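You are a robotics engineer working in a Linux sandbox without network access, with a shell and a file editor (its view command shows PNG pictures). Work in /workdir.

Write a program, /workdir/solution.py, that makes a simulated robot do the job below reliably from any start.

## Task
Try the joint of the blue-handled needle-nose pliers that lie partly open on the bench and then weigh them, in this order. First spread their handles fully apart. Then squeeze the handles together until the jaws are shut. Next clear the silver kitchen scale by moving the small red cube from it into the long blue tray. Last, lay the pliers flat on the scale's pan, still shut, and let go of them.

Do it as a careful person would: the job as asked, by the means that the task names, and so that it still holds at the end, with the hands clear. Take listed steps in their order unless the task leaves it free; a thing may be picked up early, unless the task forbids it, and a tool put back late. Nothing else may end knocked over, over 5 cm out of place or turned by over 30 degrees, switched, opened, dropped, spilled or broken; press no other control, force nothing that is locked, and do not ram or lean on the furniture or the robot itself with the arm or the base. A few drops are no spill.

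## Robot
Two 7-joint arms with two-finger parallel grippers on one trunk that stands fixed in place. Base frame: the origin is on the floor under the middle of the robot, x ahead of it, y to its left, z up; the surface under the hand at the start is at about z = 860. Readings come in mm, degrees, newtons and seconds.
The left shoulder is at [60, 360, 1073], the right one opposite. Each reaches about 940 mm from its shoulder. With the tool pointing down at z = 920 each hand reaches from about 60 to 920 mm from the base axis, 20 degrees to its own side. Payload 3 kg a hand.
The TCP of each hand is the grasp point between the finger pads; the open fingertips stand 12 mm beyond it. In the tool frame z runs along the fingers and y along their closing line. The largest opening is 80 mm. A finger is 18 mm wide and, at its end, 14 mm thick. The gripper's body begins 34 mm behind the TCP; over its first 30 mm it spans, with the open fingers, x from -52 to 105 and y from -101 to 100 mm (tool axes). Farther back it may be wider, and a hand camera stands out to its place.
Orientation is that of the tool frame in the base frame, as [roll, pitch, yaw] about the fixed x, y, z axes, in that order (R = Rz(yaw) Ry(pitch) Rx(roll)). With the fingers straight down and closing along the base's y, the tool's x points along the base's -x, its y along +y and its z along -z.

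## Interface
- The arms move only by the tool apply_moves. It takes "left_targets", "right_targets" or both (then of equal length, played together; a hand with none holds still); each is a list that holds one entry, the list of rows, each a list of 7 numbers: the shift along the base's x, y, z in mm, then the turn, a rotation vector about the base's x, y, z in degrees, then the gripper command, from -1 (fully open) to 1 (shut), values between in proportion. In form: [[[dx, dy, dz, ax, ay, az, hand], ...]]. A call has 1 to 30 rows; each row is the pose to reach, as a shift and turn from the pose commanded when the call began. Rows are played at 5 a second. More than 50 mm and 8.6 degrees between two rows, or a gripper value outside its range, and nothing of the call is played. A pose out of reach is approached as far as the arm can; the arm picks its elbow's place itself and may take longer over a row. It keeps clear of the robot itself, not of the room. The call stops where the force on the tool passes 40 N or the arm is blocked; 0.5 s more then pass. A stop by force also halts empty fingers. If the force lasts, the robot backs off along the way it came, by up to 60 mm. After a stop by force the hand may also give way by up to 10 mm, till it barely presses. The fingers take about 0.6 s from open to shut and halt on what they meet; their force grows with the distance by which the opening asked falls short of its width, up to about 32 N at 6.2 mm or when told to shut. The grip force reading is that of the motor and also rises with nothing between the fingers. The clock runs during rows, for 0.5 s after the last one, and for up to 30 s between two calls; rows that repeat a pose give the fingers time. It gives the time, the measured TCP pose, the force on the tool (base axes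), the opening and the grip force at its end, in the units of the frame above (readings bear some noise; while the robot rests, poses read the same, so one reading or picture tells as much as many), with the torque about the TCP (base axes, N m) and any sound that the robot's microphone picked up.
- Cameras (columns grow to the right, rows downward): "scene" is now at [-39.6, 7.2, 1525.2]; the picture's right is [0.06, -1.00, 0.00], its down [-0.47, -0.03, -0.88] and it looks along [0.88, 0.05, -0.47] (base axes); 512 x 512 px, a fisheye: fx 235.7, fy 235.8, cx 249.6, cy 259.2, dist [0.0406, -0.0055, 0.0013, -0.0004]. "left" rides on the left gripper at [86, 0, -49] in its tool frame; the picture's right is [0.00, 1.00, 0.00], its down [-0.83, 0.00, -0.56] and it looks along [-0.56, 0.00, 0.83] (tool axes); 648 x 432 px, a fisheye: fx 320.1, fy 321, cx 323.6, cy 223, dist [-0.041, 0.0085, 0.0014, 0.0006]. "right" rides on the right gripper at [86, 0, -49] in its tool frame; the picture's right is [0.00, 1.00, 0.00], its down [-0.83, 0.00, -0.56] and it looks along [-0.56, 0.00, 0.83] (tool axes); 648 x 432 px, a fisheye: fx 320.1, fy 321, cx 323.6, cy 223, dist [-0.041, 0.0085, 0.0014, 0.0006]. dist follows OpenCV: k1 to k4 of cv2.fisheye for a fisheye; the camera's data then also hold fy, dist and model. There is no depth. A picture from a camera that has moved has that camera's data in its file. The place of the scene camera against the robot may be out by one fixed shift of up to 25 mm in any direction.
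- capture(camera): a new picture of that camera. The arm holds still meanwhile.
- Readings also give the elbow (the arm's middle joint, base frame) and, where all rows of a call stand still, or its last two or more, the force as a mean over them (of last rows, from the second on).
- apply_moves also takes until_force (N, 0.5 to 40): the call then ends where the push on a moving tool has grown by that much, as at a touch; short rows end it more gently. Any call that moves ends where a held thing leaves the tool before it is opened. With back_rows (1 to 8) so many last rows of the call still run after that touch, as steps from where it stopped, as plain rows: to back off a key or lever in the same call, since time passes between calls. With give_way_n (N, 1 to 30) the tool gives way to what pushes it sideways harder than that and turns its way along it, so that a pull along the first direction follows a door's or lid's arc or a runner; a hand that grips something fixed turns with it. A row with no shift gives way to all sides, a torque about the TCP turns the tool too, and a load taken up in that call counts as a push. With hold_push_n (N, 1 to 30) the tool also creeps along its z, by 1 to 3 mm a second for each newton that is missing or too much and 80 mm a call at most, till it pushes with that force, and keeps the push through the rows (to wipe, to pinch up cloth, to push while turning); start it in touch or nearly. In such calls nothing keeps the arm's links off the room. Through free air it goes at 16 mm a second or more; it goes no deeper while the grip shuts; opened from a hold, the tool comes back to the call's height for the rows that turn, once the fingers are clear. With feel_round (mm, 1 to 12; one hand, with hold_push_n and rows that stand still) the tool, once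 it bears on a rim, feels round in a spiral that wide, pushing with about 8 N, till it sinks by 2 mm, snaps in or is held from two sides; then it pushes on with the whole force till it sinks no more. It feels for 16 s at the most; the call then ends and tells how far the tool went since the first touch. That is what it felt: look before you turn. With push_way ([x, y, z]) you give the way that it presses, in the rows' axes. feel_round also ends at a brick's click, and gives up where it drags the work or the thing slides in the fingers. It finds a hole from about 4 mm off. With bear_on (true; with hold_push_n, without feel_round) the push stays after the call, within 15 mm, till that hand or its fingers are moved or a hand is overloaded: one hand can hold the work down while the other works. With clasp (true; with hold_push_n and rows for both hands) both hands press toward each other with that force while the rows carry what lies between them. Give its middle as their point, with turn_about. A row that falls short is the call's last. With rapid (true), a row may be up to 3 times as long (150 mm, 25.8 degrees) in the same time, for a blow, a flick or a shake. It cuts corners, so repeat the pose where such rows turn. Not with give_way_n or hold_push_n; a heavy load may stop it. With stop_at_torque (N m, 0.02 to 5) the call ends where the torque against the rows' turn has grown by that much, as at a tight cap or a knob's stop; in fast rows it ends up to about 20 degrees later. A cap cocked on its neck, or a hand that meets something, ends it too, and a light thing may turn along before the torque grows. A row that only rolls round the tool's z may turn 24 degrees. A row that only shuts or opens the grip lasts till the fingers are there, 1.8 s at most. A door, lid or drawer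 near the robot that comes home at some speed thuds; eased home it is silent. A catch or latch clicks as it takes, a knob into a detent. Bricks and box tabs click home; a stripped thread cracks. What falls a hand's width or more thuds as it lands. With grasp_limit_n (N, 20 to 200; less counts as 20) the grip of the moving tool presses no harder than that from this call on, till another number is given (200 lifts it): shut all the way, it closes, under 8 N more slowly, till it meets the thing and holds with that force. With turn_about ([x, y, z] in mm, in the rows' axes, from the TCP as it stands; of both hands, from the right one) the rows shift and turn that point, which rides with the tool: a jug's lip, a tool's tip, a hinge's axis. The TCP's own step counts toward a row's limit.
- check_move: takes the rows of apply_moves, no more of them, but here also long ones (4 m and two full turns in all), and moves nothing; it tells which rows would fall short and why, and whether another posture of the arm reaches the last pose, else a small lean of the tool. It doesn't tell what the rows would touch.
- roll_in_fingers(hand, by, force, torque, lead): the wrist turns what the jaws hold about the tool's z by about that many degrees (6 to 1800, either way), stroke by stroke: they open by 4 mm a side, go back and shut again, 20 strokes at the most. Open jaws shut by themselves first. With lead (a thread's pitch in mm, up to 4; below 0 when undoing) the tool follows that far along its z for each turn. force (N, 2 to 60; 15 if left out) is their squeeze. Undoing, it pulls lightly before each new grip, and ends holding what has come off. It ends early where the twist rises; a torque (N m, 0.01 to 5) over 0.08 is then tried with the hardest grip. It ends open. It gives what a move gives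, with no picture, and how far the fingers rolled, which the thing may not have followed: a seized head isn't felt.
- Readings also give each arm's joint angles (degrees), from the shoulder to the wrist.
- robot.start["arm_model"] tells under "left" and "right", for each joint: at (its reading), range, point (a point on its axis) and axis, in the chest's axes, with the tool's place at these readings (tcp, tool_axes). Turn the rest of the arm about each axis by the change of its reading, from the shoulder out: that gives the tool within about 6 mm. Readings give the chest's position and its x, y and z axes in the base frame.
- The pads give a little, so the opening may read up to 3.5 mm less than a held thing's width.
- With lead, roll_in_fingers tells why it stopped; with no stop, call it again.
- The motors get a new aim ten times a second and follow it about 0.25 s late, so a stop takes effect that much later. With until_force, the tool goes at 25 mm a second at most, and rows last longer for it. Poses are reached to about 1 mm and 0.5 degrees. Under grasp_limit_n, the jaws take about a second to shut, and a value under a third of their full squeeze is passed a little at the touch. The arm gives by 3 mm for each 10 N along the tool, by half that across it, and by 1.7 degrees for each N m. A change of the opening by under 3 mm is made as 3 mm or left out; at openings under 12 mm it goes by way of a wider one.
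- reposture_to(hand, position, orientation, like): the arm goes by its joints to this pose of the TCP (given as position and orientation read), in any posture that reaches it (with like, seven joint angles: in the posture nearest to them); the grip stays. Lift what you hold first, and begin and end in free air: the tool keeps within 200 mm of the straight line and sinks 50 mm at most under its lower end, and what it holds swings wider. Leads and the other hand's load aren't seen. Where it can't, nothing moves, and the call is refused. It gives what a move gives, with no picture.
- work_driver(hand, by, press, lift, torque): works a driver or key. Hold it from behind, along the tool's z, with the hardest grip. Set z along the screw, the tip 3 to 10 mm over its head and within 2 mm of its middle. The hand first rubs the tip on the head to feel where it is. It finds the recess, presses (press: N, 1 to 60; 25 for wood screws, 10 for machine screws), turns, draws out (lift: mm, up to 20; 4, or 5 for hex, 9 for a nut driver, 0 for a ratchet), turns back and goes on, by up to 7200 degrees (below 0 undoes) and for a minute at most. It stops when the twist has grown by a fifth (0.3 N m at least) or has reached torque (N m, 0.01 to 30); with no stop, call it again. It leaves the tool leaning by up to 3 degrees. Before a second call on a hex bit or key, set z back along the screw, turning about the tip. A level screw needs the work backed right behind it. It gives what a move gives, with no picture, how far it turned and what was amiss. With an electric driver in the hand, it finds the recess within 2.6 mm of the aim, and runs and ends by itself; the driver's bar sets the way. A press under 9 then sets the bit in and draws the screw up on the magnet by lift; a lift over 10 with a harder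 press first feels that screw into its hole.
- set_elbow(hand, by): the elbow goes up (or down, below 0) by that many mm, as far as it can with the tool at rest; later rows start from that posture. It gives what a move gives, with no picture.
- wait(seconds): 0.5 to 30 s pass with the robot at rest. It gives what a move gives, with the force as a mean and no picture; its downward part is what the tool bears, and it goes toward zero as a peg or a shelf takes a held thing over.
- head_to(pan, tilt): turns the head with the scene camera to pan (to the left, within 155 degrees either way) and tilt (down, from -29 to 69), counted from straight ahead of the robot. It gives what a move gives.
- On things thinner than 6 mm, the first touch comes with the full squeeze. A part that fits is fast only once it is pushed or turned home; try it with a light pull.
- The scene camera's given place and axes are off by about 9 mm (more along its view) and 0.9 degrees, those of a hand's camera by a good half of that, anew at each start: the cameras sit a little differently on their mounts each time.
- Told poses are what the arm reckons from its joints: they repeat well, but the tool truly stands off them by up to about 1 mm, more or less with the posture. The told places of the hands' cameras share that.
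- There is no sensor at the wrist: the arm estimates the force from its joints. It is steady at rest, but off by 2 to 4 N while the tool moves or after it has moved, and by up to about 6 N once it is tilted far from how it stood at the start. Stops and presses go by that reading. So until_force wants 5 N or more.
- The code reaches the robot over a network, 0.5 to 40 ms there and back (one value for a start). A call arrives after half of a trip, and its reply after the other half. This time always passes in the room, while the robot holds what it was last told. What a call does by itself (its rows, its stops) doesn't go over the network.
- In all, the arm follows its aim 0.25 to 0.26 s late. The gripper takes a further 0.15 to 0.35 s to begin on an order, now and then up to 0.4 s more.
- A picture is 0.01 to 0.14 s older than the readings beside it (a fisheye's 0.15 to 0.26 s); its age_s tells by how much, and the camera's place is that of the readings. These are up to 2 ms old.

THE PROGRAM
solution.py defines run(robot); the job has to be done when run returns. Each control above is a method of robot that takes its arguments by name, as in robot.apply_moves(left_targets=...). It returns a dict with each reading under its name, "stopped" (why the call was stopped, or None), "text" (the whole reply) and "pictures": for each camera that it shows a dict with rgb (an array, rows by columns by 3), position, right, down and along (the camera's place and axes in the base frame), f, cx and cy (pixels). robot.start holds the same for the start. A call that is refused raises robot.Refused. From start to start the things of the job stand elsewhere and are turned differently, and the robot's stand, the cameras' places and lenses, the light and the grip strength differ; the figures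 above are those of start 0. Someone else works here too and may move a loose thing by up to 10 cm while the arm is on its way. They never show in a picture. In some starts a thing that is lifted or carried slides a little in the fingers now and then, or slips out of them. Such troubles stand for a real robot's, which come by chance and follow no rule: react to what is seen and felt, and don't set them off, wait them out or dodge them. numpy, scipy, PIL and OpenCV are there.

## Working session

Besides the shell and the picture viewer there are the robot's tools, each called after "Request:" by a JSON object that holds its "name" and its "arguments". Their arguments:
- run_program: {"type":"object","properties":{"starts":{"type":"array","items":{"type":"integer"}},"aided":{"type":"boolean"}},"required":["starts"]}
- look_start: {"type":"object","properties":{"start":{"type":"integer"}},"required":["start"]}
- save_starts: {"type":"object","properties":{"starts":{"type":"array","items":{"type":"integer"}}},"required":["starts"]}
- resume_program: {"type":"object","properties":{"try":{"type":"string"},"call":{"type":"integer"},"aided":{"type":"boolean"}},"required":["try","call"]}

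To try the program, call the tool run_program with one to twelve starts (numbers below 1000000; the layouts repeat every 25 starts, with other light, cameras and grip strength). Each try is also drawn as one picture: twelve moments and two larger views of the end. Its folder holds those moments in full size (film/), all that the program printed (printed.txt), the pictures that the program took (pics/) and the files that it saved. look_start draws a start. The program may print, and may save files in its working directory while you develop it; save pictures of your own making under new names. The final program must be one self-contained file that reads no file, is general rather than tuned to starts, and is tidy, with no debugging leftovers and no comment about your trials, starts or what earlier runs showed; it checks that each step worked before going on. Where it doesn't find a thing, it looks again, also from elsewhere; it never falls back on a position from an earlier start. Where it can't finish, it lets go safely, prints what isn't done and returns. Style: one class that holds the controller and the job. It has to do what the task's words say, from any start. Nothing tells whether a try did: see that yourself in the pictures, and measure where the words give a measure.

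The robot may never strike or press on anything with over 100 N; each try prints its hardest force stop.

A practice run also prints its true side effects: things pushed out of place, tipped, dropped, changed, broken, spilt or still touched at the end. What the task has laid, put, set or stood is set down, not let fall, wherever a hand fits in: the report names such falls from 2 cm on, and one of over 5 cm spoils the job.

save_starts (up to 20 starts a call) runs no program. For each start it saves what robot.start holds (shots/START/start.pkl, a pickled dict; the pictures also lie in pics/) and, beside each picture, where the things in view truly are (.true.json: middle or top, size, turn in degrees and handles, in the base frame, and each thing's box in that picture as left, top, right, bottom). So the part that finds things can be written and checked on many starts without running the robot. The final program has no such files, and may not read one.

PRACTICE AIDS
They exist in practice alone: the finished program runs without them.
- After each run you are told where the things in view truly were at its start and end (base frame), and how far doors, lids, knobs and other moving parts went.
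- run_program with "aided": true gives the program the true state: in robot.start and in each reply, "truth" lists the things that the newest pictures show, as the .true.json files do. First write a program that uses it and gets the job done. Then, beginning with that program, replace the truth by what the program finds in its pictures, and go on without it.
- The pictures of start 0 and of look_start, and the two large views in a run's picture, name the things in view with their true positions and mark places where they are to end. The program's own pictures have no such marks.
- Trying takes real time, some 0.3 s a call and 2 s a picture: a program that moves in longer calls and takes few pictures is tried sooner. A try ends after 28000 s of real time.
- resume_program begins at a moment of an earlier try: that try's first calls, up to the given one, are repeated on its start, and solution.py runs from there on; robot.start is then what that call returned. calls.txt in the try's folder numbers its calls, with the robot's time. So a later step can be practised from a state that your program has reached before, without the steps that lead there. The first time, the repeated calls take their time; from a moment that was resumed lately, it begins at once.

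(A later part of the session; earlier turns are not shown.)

```bash
cd /workdir && ls && wc -l main.py && sed -n 1,420p main.py
```

```text
dev
main.py
pics
runs
shots
solution.py
start0
summ.py
1128 main.py
"""Try the joint of the needle-nose pliers, clear the kitchen scale and weigh the pliers.

Lengths are in mm and angles in degrees, in the base frame.

A hand pose is [x, y, z, yaw, tilt, roll]. With tilt and roll zero the fingers point down and
the hand camera looks toward yaw; tilt leans the fingers that way, about their closing line.

A thing's pose is [x, y, z, yaw], z being the level that it rests on. The pliers' x and y are
those of the rivet and their yaw points along the handles; three more entries give the angle of
their joint and their pitch and roll.
"""
from itertools import islice, product
from types import SimpleNamespace

import cv2
import numpy as np
from scipy.optimize import least_squares
from scipy.spatial.transform import Rotation

# The bench and the things on it
BENCH = 860.0
SIZE = {"scale": (220.0, 170.0, 18.0), "tray": (340.0, 110.0, 25.0), "cube": (30.0, 30.0, 30.0)}
CORNER_RADIUS = {"scale": 15.0, "tray": 0.0, "cube": 0.0}
KINDS = ("scale", "tray", "pliers", "cube")
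TRAY_WALL, TRAY_FLOOR = 5.0, 3.0
PAN_SIZE = (140.0, 146.0)
PAN, DISPLAY, BUTTON = (-18.0, 0.0), (82.0, 0.0), (86.0, 55.0)      # places on the scale
WOOD_CHROMA = (0.20, -0.33)                     # log(red / green), log(blue / green)

# The pliers; a station is a distance from the rivet along their middle line
HANDLE_STATIONS = np.linspace(16.5, 105.0, 60)
HANDLE_BOW = np.polyval([2.380e-5, -8.767e-3, 0.9515, -9.563], HANDLE_STATIONS + 1.0)
HANDLE_RADIUS = 5.2
JAW_LENGTH, HEAD_WIDTH = 47.0, 14.5
FULLY_OPEN, NEARLY_SHUT = 30.0, 5.0
JOINT_TOLERANCE = 2.5
HEAD_STATION, MIDDLE_STATION, VIEW_STATION = 1.5, 38.0, 55.0
FIRM_STATION, HOLD_STATION, SPREAD_STATION = 60.0, 82.0, 87.0

# The robot
SIDE = {"left": 1.0, "right": -1.0}
SHOULDER = {hand: np.array([60.0, 360.0 * side, 1073.0]) for hand, side in SIDE.items()}
ARM_LENGTH, WRIST_BACK, WRIST_ASIDE = 705.0, 207.0, 88.0
WRIST_MIDDLE, WRIST_RANGE = -45.0, 140.0        # the last joint, counted from the arm's direction
POINTING_DOWN = np.diag([-1.0, 1.0, -1.0])
CAMERA_PLACE, CAMERA_AXIS = np.array([86.0, 0.0, -49.0]), np.array([-0.56, 0.0, 0.83])
LENS_ANGLE = 62.0
MAX_OPENING, FINGER_WIDTH, FINGER_THICKNESS, FINGERTIP = 80.0, 18.0, 14.0, 12.0

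# The way of working
ATTEMPTS = 8
TIP_GAP = 1.5                                   # fingertips over the level that a thing rests on
HOVER, APPROACH, VIEW_HEIGHT = 30.0, 60.0, 100.0
CARRY_CLEARANCE, SAG_LIMIT, RELEASE_PLAY = 15.0, 11.0, 14.0
LEAST_ROOM, GOOD_ROOM = 4.0, 16.0
FREE_PACE, CARRY_PACE, TOUCH_PACE = (35.0, 7.0), (12.0, 3.5), (3.0, 2.0)    # mm, degrees a row
CARRY_STAGE = (42.0, 20.0)
LOOKOUTS = ((640, 0, 1200, 0), (700, 160, 1180, -25), (640, -120, 1150, -35),
            (540, 60, 1250, 0), (640, 300, 1150, 10), (680, 40, 1080, -90))
MAP_CELL = 3.5
MAP = np.stack(np.meshgrid(np.arange(400.0, 1100.0, MAP_CELL),
                           np.arange(-700.0, 700.0, MAP_CELL), indexing="ij"), -1)


def wrap(angle):
    return (angle + 180.0) % 360.0 - 180.0


def turned(points, yaw):
    """Points of the plane, turned about the origin."""
    cos, sin = np.cos(np.radians(yaw)), np.sin(np.radians(yaw))
    return np.asarray(points, float) @ np.array([[cos, sin], [-sin, cos]])


def placed(points, pose):
    """Points of a thing's own plane in the base frame."""
    return pose[:2] + turned(points, pose[3])


def at_height(points, z):
    return np.concatenate([points, np.full(points.shape[:-1] + (1,), float(z))], -1)


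def raised(pose, by):
    return pose + np.array([0.0, 0.0, by, 0.0, 0.0, 0.0])


def lattice(*axes):
    return np.array(list(product(*axes)), float)


def rotation(pose):
    lean = Rotation.from_euler("xyz", [pose[5], -pose[4], pose[3]], degrees=True)
    return lean.as_matrix() @ POINTING_DOWN


def handle_line(joint, side=1.0):
    """The middle line of one handle in the pliers' own plane."""
    return turned(np.column_stack([HANDLE_STATIONS, side * HANDLE_BOW]), side * joint / 2)


def handle_span(joint, station):
    """Inner and outer width of the handles, as fingers at that station meet them."""
    line = handle_line(joint)
    edges = station + np.array([-0.5, 0.5]) * FINGER_WIDTH
    middle = np.interp(edges, *line.T)
    slope = np.interp(edges, line[:, 0], np.gradient(line[:, 1], line[:, 0]))
    half = HANDLE_RADIUS * np.hypot(1.0, slope)
    return 2 * np.min(middle - half), 2 * np.max(middle + half)


def on_pliers(points, pose):
    """Points of the pliers' own plane, which is their underside, in the room."""
    lean = Rotation.from_euler("xyz", [pose[6], -pose[5], pose[3]], degrees=True)
    return pose[:3] + at_height(np.asarray(points, float), 0.0) @ lean.as_matrix().T


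def coloured_part(kind, pose):
    """Points that cover the part of a thing by whose colour it is found."""
    if kind == "pliers":
        handles = np.vstack([handle_line(pose[4], 1.0), handle_line(pose[4], -1.0)])
        return on_pliers(handles, pose) + [0.0, 0.0, HANDLE_RADIUS]
    return footprint(kind, pose) + [0.0, 0.0, SIZE[kind][2]]


def footprint(kind, pose):
    """Points that cover the underside of a thing."""
    if kind == "pliers":
        jaws = lattice(np.linspace(-JAW_LENGTH, 10.0, 6), (-HEAD_WIDTH / 2, HEAD_WIDTH / 2))
        handles = [handle_line(pose[4], side)[2::3] + [2.0, side * HANDLE_RADIUS] for side in (1, -1)]
        return on_pliers(np.vstack([jaws] + handles), pose)
    points = lattice(*(np.arange(3.0 - side / 2, side / 2 - 2.0, 6.0) for side in SIZE[kind][:2]))
    return at_height(placed(points, pose), pose[2])


def box_on(pose, middle, half, top):
    """A box is (pose of its middle, half its length and width, height of its top)."""
    return np.r_[placed(middle, pose), pose[2:4]], np.array(half, float), top


def bounding_box(kind, pose):
    return box_on(pose, (0.0, 0.0), np.array(SIZE[kind][:2]) / 2, pose[2] + SIZE[kind][2])


def solid_parts(kind, pose):
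    """The boxes of which a thing consists."""
    if kind == "pliers":
        top = footprint(kind, pose)[:, 2].max() + 2.0 * HANDLE_RADIUS + 1.0
        return [box_on(pose, (-15.0, 0.0), (33.0, 8.0 + 0.2 * pose[4]), top),
                box_on(pose, (62.0, 0.0), (47.0, 28.0 + 0.85 * pose[4]), top)]
    _, half, top = whole = bounding_box(kind, pose)
    if kind == "tray":
        return [box_on(pose, way * (half - TRAY_WALL / 2), np.where(way, TRAY_WALL / 2, half), top)
                for way in np.array([[1, 0], [-1, 0], [0, 1], [0, -1]])]
    return [whole, box_on(pose, BUTTON, (14.0, 14.0), top + 5.0)] if kind == "scale" else [whole]


def plane_distance(points, box):
    """How far points lie beside a box, seen from above; negative within it."""
    pose, half, _ = box
    excess = np.abs(turned(points[..., :2] - pose[:2], -pose[3])) - half
    return np.linalg.norm(np.maximum(excess, 0.0), axis=-1) + np.minimum(excess.max(-1), 0.0)


def clearance(points, boxes):
    """The least distance of points from those boxes that reach up to the lowest of them."""
    return min((np.hypot(np.maximum(plane_distance(points, box), 0.0), np.maximum(points[:, 2] - box[2], 0.0)).min()
                for box in boxes if box[2] > points[:, 2].min() - 1.0), default=np.inf)


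def fingertip_points(opening):
    across = np.outer([1.0, -1.0], opening / 2 + np.array([0.0, 0.5, 1.0]) * FINGER_THICKNESS)
    return lattice((-FINGER_WIDTH / 2, 0.0, FINGER_WIDTH / 2), across.ravel(), (FINGERTIP,))


BODY_POINTS = np.vstack([lattice((-22.0, 0.0, 22.0), np.linspace(-102.0, 102.0, 15), (-34.0,)),
                         lattice((93.0,), (-22.0, 0.0, 22.0), (-47.0,)),
                         lattice((74.0, 112.0), (-22.0, 0.0, 22.0), (-62.0,))])


def hand_points(pose, opening):
    """Points on the underside of the fingers, the hand's body and its camera."""
    backs = [(x, side * (opening / 2 + out), z)
             for x, side, (out, z) in product((-10.0, 10.0), (1, -1), ((15.0, -2.0), (21.0, -13.0)))]
    return pose[:3] + np.vstack([fingertip_points(opening), backs, BODY_POINTS]) @ rotation(pose).T


def at_level(pose, level, opening):
    """The hand pose, raised or lowered till the fingers' lowest corner is at a level."""
    return np.r_[pose[:2], level - (fingertip_points(opening) @ rotation(pose)[2]).min(), pose[3:]]


def finger_pose(point, level, yaw, tilt, roll, opening):
    """The hand pose with the pads over a point and the fingers' lowest corner at a level."""
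    pose = np.array([0.0, 0.0, 0.0, yaw, tilt, roll])
    pose[:2] = point[:2] - 6.0 * rotation(pose)[:2, 2]
    return at_level(pose, level, opening)


def carried(pose, before, after):
    """A pose that is shifted and turned along with another one."""
    turn = after[3] - before[3]
    return np.r_[after[:2] + turned(pose[:2] - before[:2], turn),
                 pose[2] + after[2] - before[2], pose[3] + turn, pose[4:]]


def alike(pose, other, distance, angle=180.0):
    return np.linalg.norm(pose[:2] - other[:2]) < distance and abs(wrap(pose[3] - other[3])) <= angle


def bearing(hand, point):
    x, y = point[:2] - SHOULDER[hand][:2]
    return np.degrees(np.arctan2(y, x))


def unwound(hand, pose):
    """The pose with its yaw counted within the turning range of the wrist."""
    middle = bearing(hand, pose) + SIDE[hand] * WRIST_MIDDLE
    return np.r_[pose[:3], middle + wrap(pose[3] - middle), pose[4:]]


def spare_reach(hand, pose):
    """How far the arm is from being stretched."""
    axis = rotation(pose)[:, 2]
    arm = pose[:3] - WRIST_BACK * axis - SHOULDER[hand]
    along = arm @ axis
    return ARM_LENGTH - np.hypot(along, np.linalg.norm(arm - along * axis) - WRIST_ASIDE)


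def wrist_allows(hand, pose):
    return abs(wrap(pose[3] - bearing(hand, pose) - SIDE[hand] * WRIST_MIDDLE)) <= WRIST_RANGE


def within_reach(hand, pose):
    """The pose, drawn toward the shoulder as far as it is out of reach."""
    pose = np.array(pose, float)
    for _ in range(2):
        pose[:2] += turned([min(spare_reach(hand, pose), 0.0), 0.0], bearing(hand, pose))
    return pose


def leaning_out(hand, point, yaw, tilt):
    """The tilt with the sign that points the fingers away from the shoulder."""
    return tilt if abs(wrap(yaw - bearing(hand, point))) < 90.0 else -tilt


def lens_rays(picture):
    """Unit rays of all pixels in the camera's frame."""
    height, width = picture["rgb"].shape[:2]
    pixels = np.stack(np.meshgrid(np.arange(width), np.arange(height)), -1).astype(float)
    matrix = np.array([[picture["f"], 0, picture["cx"]], [0, picture["fy"], picture["cy"]], [0, 0, 1]])
    flat = cv2.fisheye.undistortPoints(pixels.reshape(-1, 1, 2), matrix, np.asarray(picture["dist"], float))
    rays = at_height(flat.reshape(height, width, 2), 1.0)
    return rays / np.linalg.norm(rays, axis=-1, keepdims=True)


def lens_pixels(picture, points):
    """Pixels of points given in the camera's frame."""
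    radius = np.hypot(points[..., 0], points[..., 1]) + 1e-9
    angle = np.arctan2(radius, points[..., 2])
    spread = angle * np.polyval([*picture["dist"][::-1], 1.0], angle ** 2) / radius
    return (picture["cx"] + picture["f"] * spread * points[..., 0],
            picture["cy"] + picture["fy"] * spread * points[..., 1])


def hidden_by_hand(tool_rays, opening):
    """Which rays from the hand camera may end on the fingers or the hand's body."""
    run = CAMERA_PLACE[0] / np.maximum(-tool_rays[..., 0], 1e-6)
    across, depth = np.abs(run * tool_rays[..., 1]), CAMERA_PLACE[2] + run * tool_rays[..., 2]
    outer = opening / 2 + 27.0 + np.clip(8.0 - depth, 0.0, 22.0)
    return (depth < -18.0) | ((depth < 27.0) & (across > 0.45 * opening - 7.0) & (across < outer))


def colour_evidence(rgb, usable, pixels_per_mm):
    """For each kind and pixel: 1 where it has that colour, -1 where not, 0 where it can't tell."""
    image = cv2.GaussianBlur(rgb.astype(np.float32), (0, 0), 0.8) + 1.0
    red, green, blue = np.moveaxis(image, -1, 0)
    wood = usable & (red > 1.03 * green) & (blue < 0.9 * green) & (green > 40) & (red < 250)
    daylight = 130.0
    if wood.sum() > 2000:
        red = red * np.exp(WOOD_CHROMA[0]) / np.median(red[wood] / green[wood])
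        blue = blue * np.exp(WOOD_CHROMA[1]) / np.median(blue[wood] / green[wood])
        daylight = np.median(green[wood])
    warm, cool = np.log((red + 5) / (green + 5)), np.log((blue + 5) / (green + 5))
    reddish = (warm > 0.42) & (cool > -0.45)
    redness = np.where(reddish, red - green, 0.0)
    grey = (np.abs(warm) < 0.25) & (cool > -0.19) & (cool + 0.6 * warm <= 0.14)
    nearby, sliver = (np.ones((2 * int(radius * pixels_per_mm) + 1,) * 2) for radius in (12.0, 6.0))
    silver = grey & (green > np.maximum(0.5 * daylight, 0.5 * cv2.dilate(green * grey, nearby)))
    colour = {"pliers": (cool + 0.6 * warm > 0.14) & (cool > 0.1) & (warm < 0.3),
              "cube": (warm > 0.5) & (redness > np.maximum(0.2 * daylight, 0.5 * cv2.dilate(redness, nearby))),
              "tray": (warm < -0.25) & (cool > -0.12) & (cool + 0.6 * warm < 0.0),
              "scale": cv2.morphologyEx(silver.astype(np.uint8), cv2.MORPH_OPEN, sliver) > 0,
              "wood": (np.abs(warm - 0.17) < 0.25) & (cool < -0.17) & (cool > -0.6) & (green > 0.45 * daylight)}
    black = np.max([red, green, blue], axis=0) < 12
    on_top = cv2.dilate((colour["pliers"] | reddish).astype(np.uint8), np.ones((5, 5))) > 0
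    unclear = {"pliers": black, "cube": black, "wood": black,
               "tray": on_top & ~colour["tray"], "scale": on_top | (grey & ~colour["scale"])}
    return {kind: np.where(usable & ~unclear[kind], 2 * mask - 1, 0).astype(np.int8)
            for kind, mask in colour.items()}


def colour_edges(evidence):
    """Rows and columns of the outline of a colour, where both of its sides are seen."""
    mask = cv2.medianBlur((evidence > 0).astype(np.uint8), 3)
    outlines, _ = cv2.findContours(mask, cv2.RETR_EXTERNAL, cv2.CHAIN_APPROX_NONE)
    pixels = np.vstack([np.zeros((0, 2), int)] + [line[:, 0] for line in outlines if len(line) > 20])
    unclear = cv2.dilate((evidence == 0).astype(np.uint8), np.ones((5, 5)), borderValue=1)
    pixels = pixels[unclear[pixels[:, 1], pixels[:, 0]] == 0]
    return pixels[:, 1], pixels[:, 0]


def silhouette_distance(kind, pose, eye, rays):
    """How far rays from the eye pass outside a thing's coloured part; negative through it.

    The sides of a box may be too dark to show their colour, so rays that meet them count as zero.
    """
    if kind == "pliers":
        line = coloured_part(kind, pose) - eye
        squares = (line ** 2).sum(1) - (rays @ line.T) ** 2
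        return np.sqrt(np.maximum(squares.min(1), 0.0)) - HANDLE_RADIUS
    _, half, height = bounding_box(kind, pose)
    drop = eye[2] - height
    hits = eye[:2] + rays[:, :2] * drop / np.maximum(-rays[:, 2:], 0.05)
    top = placed(lattice((-1, 1), (-1, 1)) * half, pose)
    corners = np.vstack([top, eye[:2] + (top - eye[:2]) * drop / (eye[2] - pose[2])])
    hull = corners[cv2.convexHull(corners.astype(np.float32), returnPoints=False).ravel()]
    normals = turned(np.roll(hull, -1, axis=0) - hull, -90.0)
    normals /= np.linalg.norm(normals, axis=1, keepdims=True)
    outside = (hits @ normals.T - (hull * normals).sum(1)).max(1)
    rounding = CORNER_RADIUS[kind]
    inside = plane_distance(hits, (pose, half - rounding, height)) - rounding
    return np.maximum(outside, 0.0) + np.minimum(inside, 0.0)


def softened(errors, scale):
    """Errors whose squares grow only linearly beyond a scale, weighted to count as forty in all."""
    return errors * np.sqrt(80.0 / len(errors) / (1.0 + np.hypot(1.0, errors / scale)))


class PliersJob:
    """Finds the things with the hand cameras, moves the arms and does the job."""

    def __init__(self, robot):
        self.robot = robot
        self.readings = dict(robot.start)
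        self.hand = None
        self.grip = {hand: self.readings[hand + "_opening"] for hand in SIDE}
        self.rays = {hand: lens_rays(robot.start["pictures"][hand]) for hand in SIDE}
        self.mount = {hand: np.zeros(6) for hand in SIDE}
        self.calibrated = set()
        self.things = {}
        self.overview = None
        self.bench = BENCH
        self.holding = False
        self.failed_grasps = []

    # ------------------------------------------------------------------ the job

    def run(self):
        steps = [("spread the handles fully apart", self.spread_handles),
                 ("squeeze the handles shut", self.squeeze_handles),
                 ("move the cube into the tray", self.clear_scale),
                 ("lay the shut pliers on the pan", self.weigh_pliers),
                 ("leave the cube in the tray and the pliers on the pan", self.check_result)]
        try:
            self.use("left")
            while steps:
                name, attempt = steps[0]
                if not any(attempt() for _ in range(ATTEMPTS)):
                    raise RuntimeError("no attempt worked")
                print("Done:", name)
                steps.pop(0)
        except (RuntimeError, self.robot.Refused) as error:
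            print(f"Stopping ({error}). Not done: " + "; ".join(name for name, _ in steps))
            self.let_go()

    def spread_handles(self):
        """Put the shut fingers between the handles and open them until the joint stops."""
        plan = self.prepare_pliers(self.spread_plans)
        if plan is None or not self.hover(plan, "pliers"):
            return False
        if not self.land(plan.grasp):
            return self.back_off(plan)
        at_stop = handle_span(FULLY_OPEN, SPREAD_STATION - 4.0)[0] - 2 * FINGER_THICKNESS
        for opening in np.arange(at_stop, MAX_OPENING, 6.0):
            self.set_opening(opening)
            if at_stop - 4.0 < self.opening() < opening - 2.0:
                break
        self.set_opening(24.0)
        self.rise()
        self.look_at("pliers")
        return self.things["pliers"][4] > FULLY_OPEN - JOINT_TOLERANCE

    def squeeze_handles(self):
        """Squeeze the handles shut where they run side by side.

        Spread handles fit between the fingers only near the rivet. A firm grip would slide off
        their slope, so there they are just pushed most of the way together.
        """
        for _ in range(2):
            plan = self.prepare_pliers(self.squeeze_plans)
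            if plan is None or not self.take(plan, "pliers"):
                return False
            self.release(plan.width + 16.0)
            self.look_at("pliers")
            if plan.firm:
                return self.things["pliers"][4] < JOINT_TOLERANCE
        return False

    def clear_scale(self):
        if not self.cube_in_tray():
            plan = self.approach("cube", self.cube_plans)
            if plan is None:
                self.survey()
                return False
            self.transfer(plan, "cube", onto="tray")
            self.look_at("cube")
        return self.cube_in_tray()
```

```bash
cd /workdir && sed -n 420,800p main.py
```

```text
    def weigh_pliers(self):
        if self.things["pliers"][4] > NEARLY_SHUT and not self.squeeze_handles():
            return False
        if not self.pliers_on_pan():
            plan = self.prepare_pliers(self.weighing_plans)
            if plan is None:
                return False
            self.transfer(plan, "pliers", onto="scale")
            self.look_at("pliers")
        return self.pliers_on_pan()

    def check_result(self):
        """Look at everything from above with the hands clear, and mend what is amiss."""
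        self.survey()
        if self.cube_in_tray() and self.pliers_on_pan(JOINT_TOLERANCE + 2.0):
            return True
        if self.clear_scale():
            self.look_at("pliers")
            self.weigh_pliers()
        return False

    def cube_in_tray(self):
        return plane_distance(self.things["cube"], self.box("tray")) < -(TRAY_WALL + 12.0)

    def pliers_on_pan(self, joint_limit=JOINT_TOLERANCE):
        pliers = self.things["pliers"]
        pan = box_on(self.things["scale"], PAN, np.array(PAN_SIZE) / 2, self.box("scale")[2])
        return (np.linalg.norm(placed([MIDDLE_STATION, 0.0], pliers) - pan[0][:2]) < 20.0
                and plane_distance(footprint("pliers", pliers), pan).max() < 12.0
                and np.abs(pliers[5:]).max() < 5.0 and pliers[4] < joint_limit)

    def prepare_pliers(self, planner):
        """Get a plan for the left hand; where the pliers lie badly for it, move them first."""
        if not self.things:
            self.survey()
        self.calibrate()
        plan = self.approach("pliers", planner)
        if plan is None:
            self.move_pliers_aside()
            plan = self.approach("pliers", planner)
        return plan

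    def move_pliers_aside(self):
        """Take the pliers by one handle, which leaves the joint be, to where there is room."""
        for hand in SIDE:
            if not self.relocation_plans(hand):
                continue
            self.use(hand)
            self.calibrate()
            plan = self.approach("pliers", self.relocation_plans)
            if plan is not None:
                self.transfer(plan, "pliers")
                break
        self.use("left")
        self.look_at("pliers")

    # ----------------------------------------------------------------- planning

    def box(self, kind):
        return bounding_box(kind, self.things[kind])

    def obstacles(self, besides):
        return [box for kind in KINDS if kind != besides for box in solid_parts(kind, self.things[kind])]

    def level_under(self, points):
        levels = np.full(points.shape[:-1], self.bench)
        for kind, height in (("tray", TRAY_FLOOR), ("scale", SIZE["scale"][2])):
            if kind in self.things:
                levels = np.where(plane_distance(points, self.box(kind)) < 0.0, self.bench + height, levels)
        return levels

    def gripping_level(self, point):
        """How low the fingertips go for a point of the pliers' underside."""
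        return max(self.level_under(point), point[2] - 5.0) + TIP_GAP

    def room(self, hand, pose, opening, boxes):
        """The least margin that a hand pose leaves, to the things and to the arm's reach."""
        reach = min(spare_reach(hand, pose), spare_reach(hand, raised(pose, APPROACH)) + LEAST_ROOM)
        if reach < 0.0 or not wrist_allows(hand, pose):
            return -1.0
        points = hand_points(pose, opening)
        return min(reach, clearance(points, boxes), points[-len(BODY_POINTS):, 2].min() - self.bench - 12.0)

    def plan(self, cost, room, grasp, opening, width=None, firm=True):
        """A way of taking a thing; lean, turning and tight margins make it dearer."""
        turn = unwound(self.hand, grasp)[3] - self.pose()[3]
        cost += abs(grasp[4]) + 2.0 * abs(grasp[5]) + 0.06 * abs(turn) + 2.0 * max(GOOD_ROOM - room, 0.0)
        return SimpleNamespace(cost=cost, grasp=grasp, opening=opening, width=width, firm=firm,
                               goal=None, release=None)

    def deliveries(self, hand, kind, plans, goals):
        """The ways of taking a thing, joined with each (cost, goal) at which it can then be let go."""
        boxes = self.obstacles(kind)
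        for plan in sorted(plans, key=lambda plan: plan.cost):
            if self.has_failed(plan):
                continue
            opening = plan.width + RELEASE_PLAY
            for cost, goal in goals:
                release = at_level(carried(plan.grasp, self.things[kind], goal), goal[2] + TIP_GAP, opening)
                room = self.room(hand, release, opening, boxes)
                if room >= LEAST_ROOM:
                    swing = unwound(hand, release)[3] - unwound(hand, plan.grasp)[3]
                    total = plan.cost + cost + 0.1 * abs(swing) + 2.0 * max(GOOD_ROOM - room, 0.0)
                    yield SimpleNamespace(**{**vars(plan), "cost": total, "goal": goal, "release": release})

    def has_failed(self, plan):
        return any(alike(plan.grasp, grasp, 8.0, 12.0) for grasp in self.failed_grasps)

    def grasps_across(self, hand, pliers, station, opening, least, turns=(0.0, 180.0)):
        """Hand poses, with their room, that close across the pliers' middle line."""
        point = on_pliers([station, 0.0], pliers)
        level, boxes = self.gripping_level(point), self.obstacles("pliers")
        for turn, tilt in product(turns, (0, 8, 16)):
            yaw = pliers[3] + turn
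            grasp = finger_pose(point, level, yaw, leaning_out(hand, point, yaw, tilt), 0.0, opening)
            room = self.room(hand, grasp, opening, boxes)
            if room >= least:
                yield grasp, room

    def squeeze_station(self, joint):
        stations = np.arange(HOLD_STATION, 26.0, -2.0)
        return next((s for s in stations if handle_span(joint, s)[1] < MAX_OPENING - 10.0), stations[-1])

    def has_room_to_work(self, pliers, least):
        """Whether the left hand can spread, squeeze and take the pliers where they lie."""
        spread = np.r_[placed([4.0, 0.0], pliers), pliers[2:4], FULLY_OPEN, 0.0, 0.0]
        swept = np.vstack([footprint("pliers", pliers), footprint("pliers", spread)])
        if min(plane_distance(swept, self.box(kind)).min() for kind in SIZE) < least:
            return False
        needs = ((SPREAD_STATION, 56.0), (self.squeeze_station(FULLY_OPEN) + 4.0, MAX_OPENING),
                 (HOLD_STATION, MAX_OPENING))
        return all(next(self.grasps_across("left", pliers, station, opening, least), None)
                   for station, opening in needs)

    def spread_plans(self, hand):
        pliers = self.things["pliers"]
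        if self.has_room_to_work(pliers, LEAST_ROOM):
            for grasp, room in self.grasps_across(hand, pliers, SPREAD_STATION, 56.0, LEAST_ROOM):
                yield self.plan(0.0, room, grasp, 0.0)

    def squeeze_plans(self, hand):
        pliers = self.things["pliers"]
        station = self.squeeze_station(pliers[4])
        firm = station >= FIRM_STATION
        width = handle_span(0.0 if firm else NEARLY_SHUT, station)[1]
        for grasp, room in self.grasps_across(hand, pliers, station, MAX_OPENING, 2.0):
            yield self.plan(0.0, room, grasp, MAX_OPENING, width, firm)

    def weighing_plans(self, hand):
        """The pliers stay level when held by the flats of their head or the straight of their handles.

        The head is taken with the handles under the camera. The pan has room along its diagonals.
        """
        pliers, scale = self.things["pliers"], self.things["scale"]
        handles = handle_span(0.0, HOLD_STATION)[1]
        grips = ((0.0, HEAD_STATION, HEAD_WIDTH, HEAD_WIDTH + 22.0, (180.0,)),
                 (40.0, HOLD_STATION, handles, handles + 20.0, (0.0, 180.0)))
        plans = [self.plan(cost, room, grasp, opening, width) for cost, station, width, opening, turns in grips
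                 for grasp, room in self.grasps_across(hand, pliers, station, opening, 2.0, turns)]
        goals = [(0.0, np.r_[placed(PAN, scale) - turned([MIDDLE_STATION, 0.0], yaw), self.box("scale")[2], yaw, 0, 0, 0])
                 for yaw in scale[3] + np.arange(45.0, 360.0, 90.0)]
        return self.deliveries(hand, "pliers", plans, goals)

    def cube_plans(self, hand):
        """Where something lies close by, the cube is taken higher up, askew or with less play."""
        cube, tray = self.things["cube"], self.things["tray"]
        width, boxes, plans = SIZE["cube"][0], self.obstacles("cube"), []
        for face, askew, tilt, play, gap in product(range(0, 360, 90), (0, 22, -22), range(-40, 41, 10),
                                                    (28.0, 12.0), (6.0, 14.0, 20.0)):
            opening = width * np.abs(turned([1.0, 0.0], askew)).sum() + play
            grasp = finger_pose(cube, cube[2] + gap, cube[3] + face + askew, tilt, 0.0, opening)
            room = self.room(hand, grasp, opening, boxes)
            if room >= 2.0:
                plans.append(self.plan(2.0 * abs(askew) + 3.0 * gap - play, room, grasp, opening, width))
        goals = [(0.003 * along ** 2, np.r_[placed([along, 0.0], tray), tray[2] + TRAY_FLOOR, cube[3] + turn])
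                 for along, turn in product(range(-120, 121, 30), range(-150, 181, 30))]
        return islice(self.deliveries(hand, "cube", plans, goals), 300)

    def free_sites(self):
        """Places on the free bench where the pliers can be worked on, the nearest first."""
        pliers = self.things["pliers"]
        free = self.free_bench()
        middle = placed([VIEW_STATION, 0.0], pliers)
        changes = lattice(range(-204, 205, 12), range(-204, 205, 12), range(-90, 91, 15))
        effort = np.hypot(changes[:, 0], changes[:, 1]) + 1.2 * np.abs(changes[:, 2])
        changes = changes[np.argsort(effort)][np.sort(effort) > 10.0]
        for least in (GOOD_ROOM, 2 * LEAST_ROOM):
            for dx, dy, turn in changes:
                yaw = pliers[3] + turn
                site = np.r_[middle + [dx, dy] - turned([VIEW_STATION, 0.0], yaw), self.bench, yaw, pliers[4], 0, 0]
                ground = footprint("pliers", np.r_[site[:4], FULLY_OPEN, 0.0, 0.0])[:, :2]
                cells = np.clip(np.rint((ground - MAP[0, 0]) / MAP_CELL).astype(int), 0, np.array(free.shape) - 1)
                if free[cells[:, 0], cells[:, 1]].min() >= least and self.has_room_to_work(site, least):
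                    yield site

    def relocation_plans(self, hand):
        pliers, boxes, plans = self.things["pliers"], self.obstacles("pliers"), []
        width = 2.0 * HANDLE_RADIUS
        opening = width + 17.0
        for side, index in product((1.0, -1.0), (32, 42, 50)):
            before, point, after = on_pliers(handle_line(pliers[4], side)[index - 1:index + 2], pliers)
            heading = np.degrees(np.arctan2(after[1] - before[1], after[0] - before[0]))
            for yaw, tilt, roll in product((heading, heading + 180.0), (0, 10, 20, 30), (0, 6, -6)):
                lean = leaning_out(hand, point, yaw, tilt)
                grasp = finger_pose(point, self.gripping_level(point) - 0.5, yaw, lean, roll, opening)
                room = self.room(hand, grasp, opening, boxes)
                if room >= LEAST_ROOM:
                    plans.append(self.plan(0.2 * index, room, grasp, opening, width))
        for site in self.free_sites() if plans else ():
            found = list(self.deliveries(hand, "pliers", plans, [(0.0, site)]))
            if found:
                return found
        return []

    def best_plan(self, planner):
        """The cheapest plan that hasn't failed before and whose poses the arm agrees to."""
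        plans = [plan for plan in planner(self.hand) if not self.has_failed(plan)]
        for plan in sorted(plans, key=lambda plan: plan.cost)[:12]:
            poses = [raised(plan.grasp, APPROACH), plan.grasp]
            if plan.release is not None:
                poses.append(plan.release)
            rows = self.rows(self.path(poses, (250.0, 40.0)))
            reply = self.robot.check_move(**{self.hand + "_targets": [rows]})
            if not any("fall short" in key for key in reply):
                return plan
        return None

    def approach(self, kind, planner):
        """Look at a thing from where a plan would take it, and return a plan made from that look."""
        for _ in range(3):
            plan = self.best_plan(planner)
            if plan is None:
                return None
            expected = self.things[kind]
            self.look_at(kind, plan.grasp)
            if alike(self.things[kind], expected, 15.0):
                break
        return self.best_plan(planner)

    def carrying_lift(self, plan, kind):
        """The lift at which the hand and its load just pass over everything on their way."""
        held = np.vstack([hand_points(plan.grasp, plan.width), footprint(kind, self.things[kind])])
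        lift = 8.0
        for pose in self.path([plan.release], CARRY_PACE):
            points = pose[:2] + turned(held[:, :2] - plan.grasp[:2], pose[3] - plan.grasp[3])
            for box in self.obstacles(kind):
                over = plane_distance(points, box) < 6.0
                if over.any():
                    lift = max(lift, box[2] + CARRY_CLEARANCE - held[over, 2].min())
        return lift

    # ----------------------------------------------------------------- handling

    def hover(self, plan, kind):
        """Go down to just over a grasp; true if a last look shows the thing where the plan has it."""
        self.travel(raised(plan.grasp, APPROACH), opening=plan.opening)
        if self.lower(raised(plan.grasp, HOVER), 8.0) > 3.0:
            return self.back_off(plan)
        seen, match = self.agreement(self.capture(), kind, self.things[kind])
        return seen < 0.12 or match > 0.5 or self.back_off()

    def take(self, plan, kind):
        """Go down round a thing and shut the fingers; true if they meet it as planned."""
        if not self.hover(plan, kind):
            return False
        if self.lower(plan.grasp, 8.0) > 3.0:
            return self.back_off(plan)
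        self.set_opening(plan.width, gently=True)
        if plan.firm:
            self.set_opening(0.0)
            self.holding = self.holds(plan)
            if not self.holding:
                self.set_opening(plan.opening)
                return self.back_off(plan)
        return True

    def holds(self, plan):
        return abs(self.opening() - plan.width) < 5.0

    def transfer(self, plan, kind, onto=None):
        """Carry a thing low over the bench to its goal, or back if it sags or the goal has gone."""
        if not self.take(plan, kind):
            return
        start = self.things[kind]
        over_start = raised(plan.grasp, self.carrying_lift(plan, kind))
        over_goal = raised(plan.release, over_start[2] - plan.release[2])
        arrived = True
        for stage in self.path([over_start, over_goal], CARRY_STAGE):
            moved = self.move([stage], CARRY_PACE)
            self.things[kind] = carried(start, plan.grasp, self.pose())
            if not (moved and self.holds(plan)) or (onto == "scale" and self.pliers_sag()):
                arrived = False
                break
        arrived = arrived and (onto is None or self.still_there(onto))
        if self.holds(plan) and not arrived:
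            self.failed_grasps.append(plan.grasp)
            self.move([over_start], CARRY_PACE)
        if self.holds(plan):
            self.lower(raised(plan.release if arrived else plan.grasp, -2.5), 6.0)
            self.things[kind] = plan.goal if arrived else start
        self.release(plan.width + RELEASE_PLAY)
        if not arrived:
            self.survey()

    def release(self, opening):
        self.set_opening(min(opening, MAX_OPENING), gently=True)
        self.holding = False
        self.rise()

    def lower(self, pose, force):
        """Go down to a pose or until something is in the way; return the height that is left."""
        left = self.pose()[2] - pose[2]
        for _ in range(3):
            before = left
            self.move([pose], TOUCH_PACE, until_force=force)
            left = self.pose()[2] - pose[2]
            if not self.readings["stopped"] or left < 4.0 or before - left < 2.0:
                break
        return left

    def land(self, pose):
        """Feel for the bench under a pose and take up the pose over it; false if something is there."""
        depth = TIP_GAP + 7.0
        error = self.lower(raised(pose, -depth), 6.0) - depth + TIP_GAP
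        if abs(error) > 5.0:
            return False
        self.bench += error
        for thing in self.things.values():
            thing[2] += error
        return self.move([raised(pose, error)], TOUCH_PACE)

    def back_off(self, failed_plan=None):
        """Leave after meeting something unforeseen, and look at everything anew."""
        if failed_plan is not None:
            self.failed_grasps.append(failed_plan.grasp)
        self.rise()
        self.survey()
        return False

    def let_go(self):
        """Set down whatever is held and lift the hand clear."""
        try:
            if self.holding:
                self.lower(raised(self.pose(), self.bench - self.pose()[2]), 6.0)
                self.release(self.opening() + 14.0)
            self.rise()
        except self.robot.Refused as error:
            print("The hand could not be withdrawn:", error)

    # ------------------------------------------------------------------- motion

    def use(self, hand):
        """Park the other arm at its side and work with this one."""
        if hand != self.hand:
            self.hand = "right" if hand == "left" else "left"
            self.travel(np.array([450.0, 440.0 * SIDE[self.hand], 1200.0, 0.0, 0.0, 0.0]))
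            self.hand = hand

    def pose(self):
        axes = Rotation.from_euler("xyz", self.readings[self.hand + "_orientation"], degrees=True)
        roll, pitch, yaw = Rotation.from_matrix(axes.as_matrix() @ POINTING_DOWN).as_euler("xyz", degrees=True)
        return unwound(self.hand, np.r_[self.readings[self.hand + "_position"], yaw, -pitch, roll])

    def opening(self):
        return self.readings[self.hand + "_opening"]

    def path(self, waypoints, pace):
        """Poses from the present one through the waypoints, one for each row."""
        poses, start = [], self.pose()
        for goal in waypoints:
            goal = unwound(self.hand, goal)
            change = goal - start
            count = int(max(np.linalg.norm(change[:3]) / pace[0], np.linalg.norm(change[3:]) / pace[1])) + 1
            poses += [within_reach(self.hand, start + change * (k + 1) / count) for k in range(count)]
            start = goal
        return poses

    def rows(self, poses, openings=None):
        """Rows of a call that begins at the present pose."""
        start, rows, turn = self.pose(), [], np.zeros(3)
```

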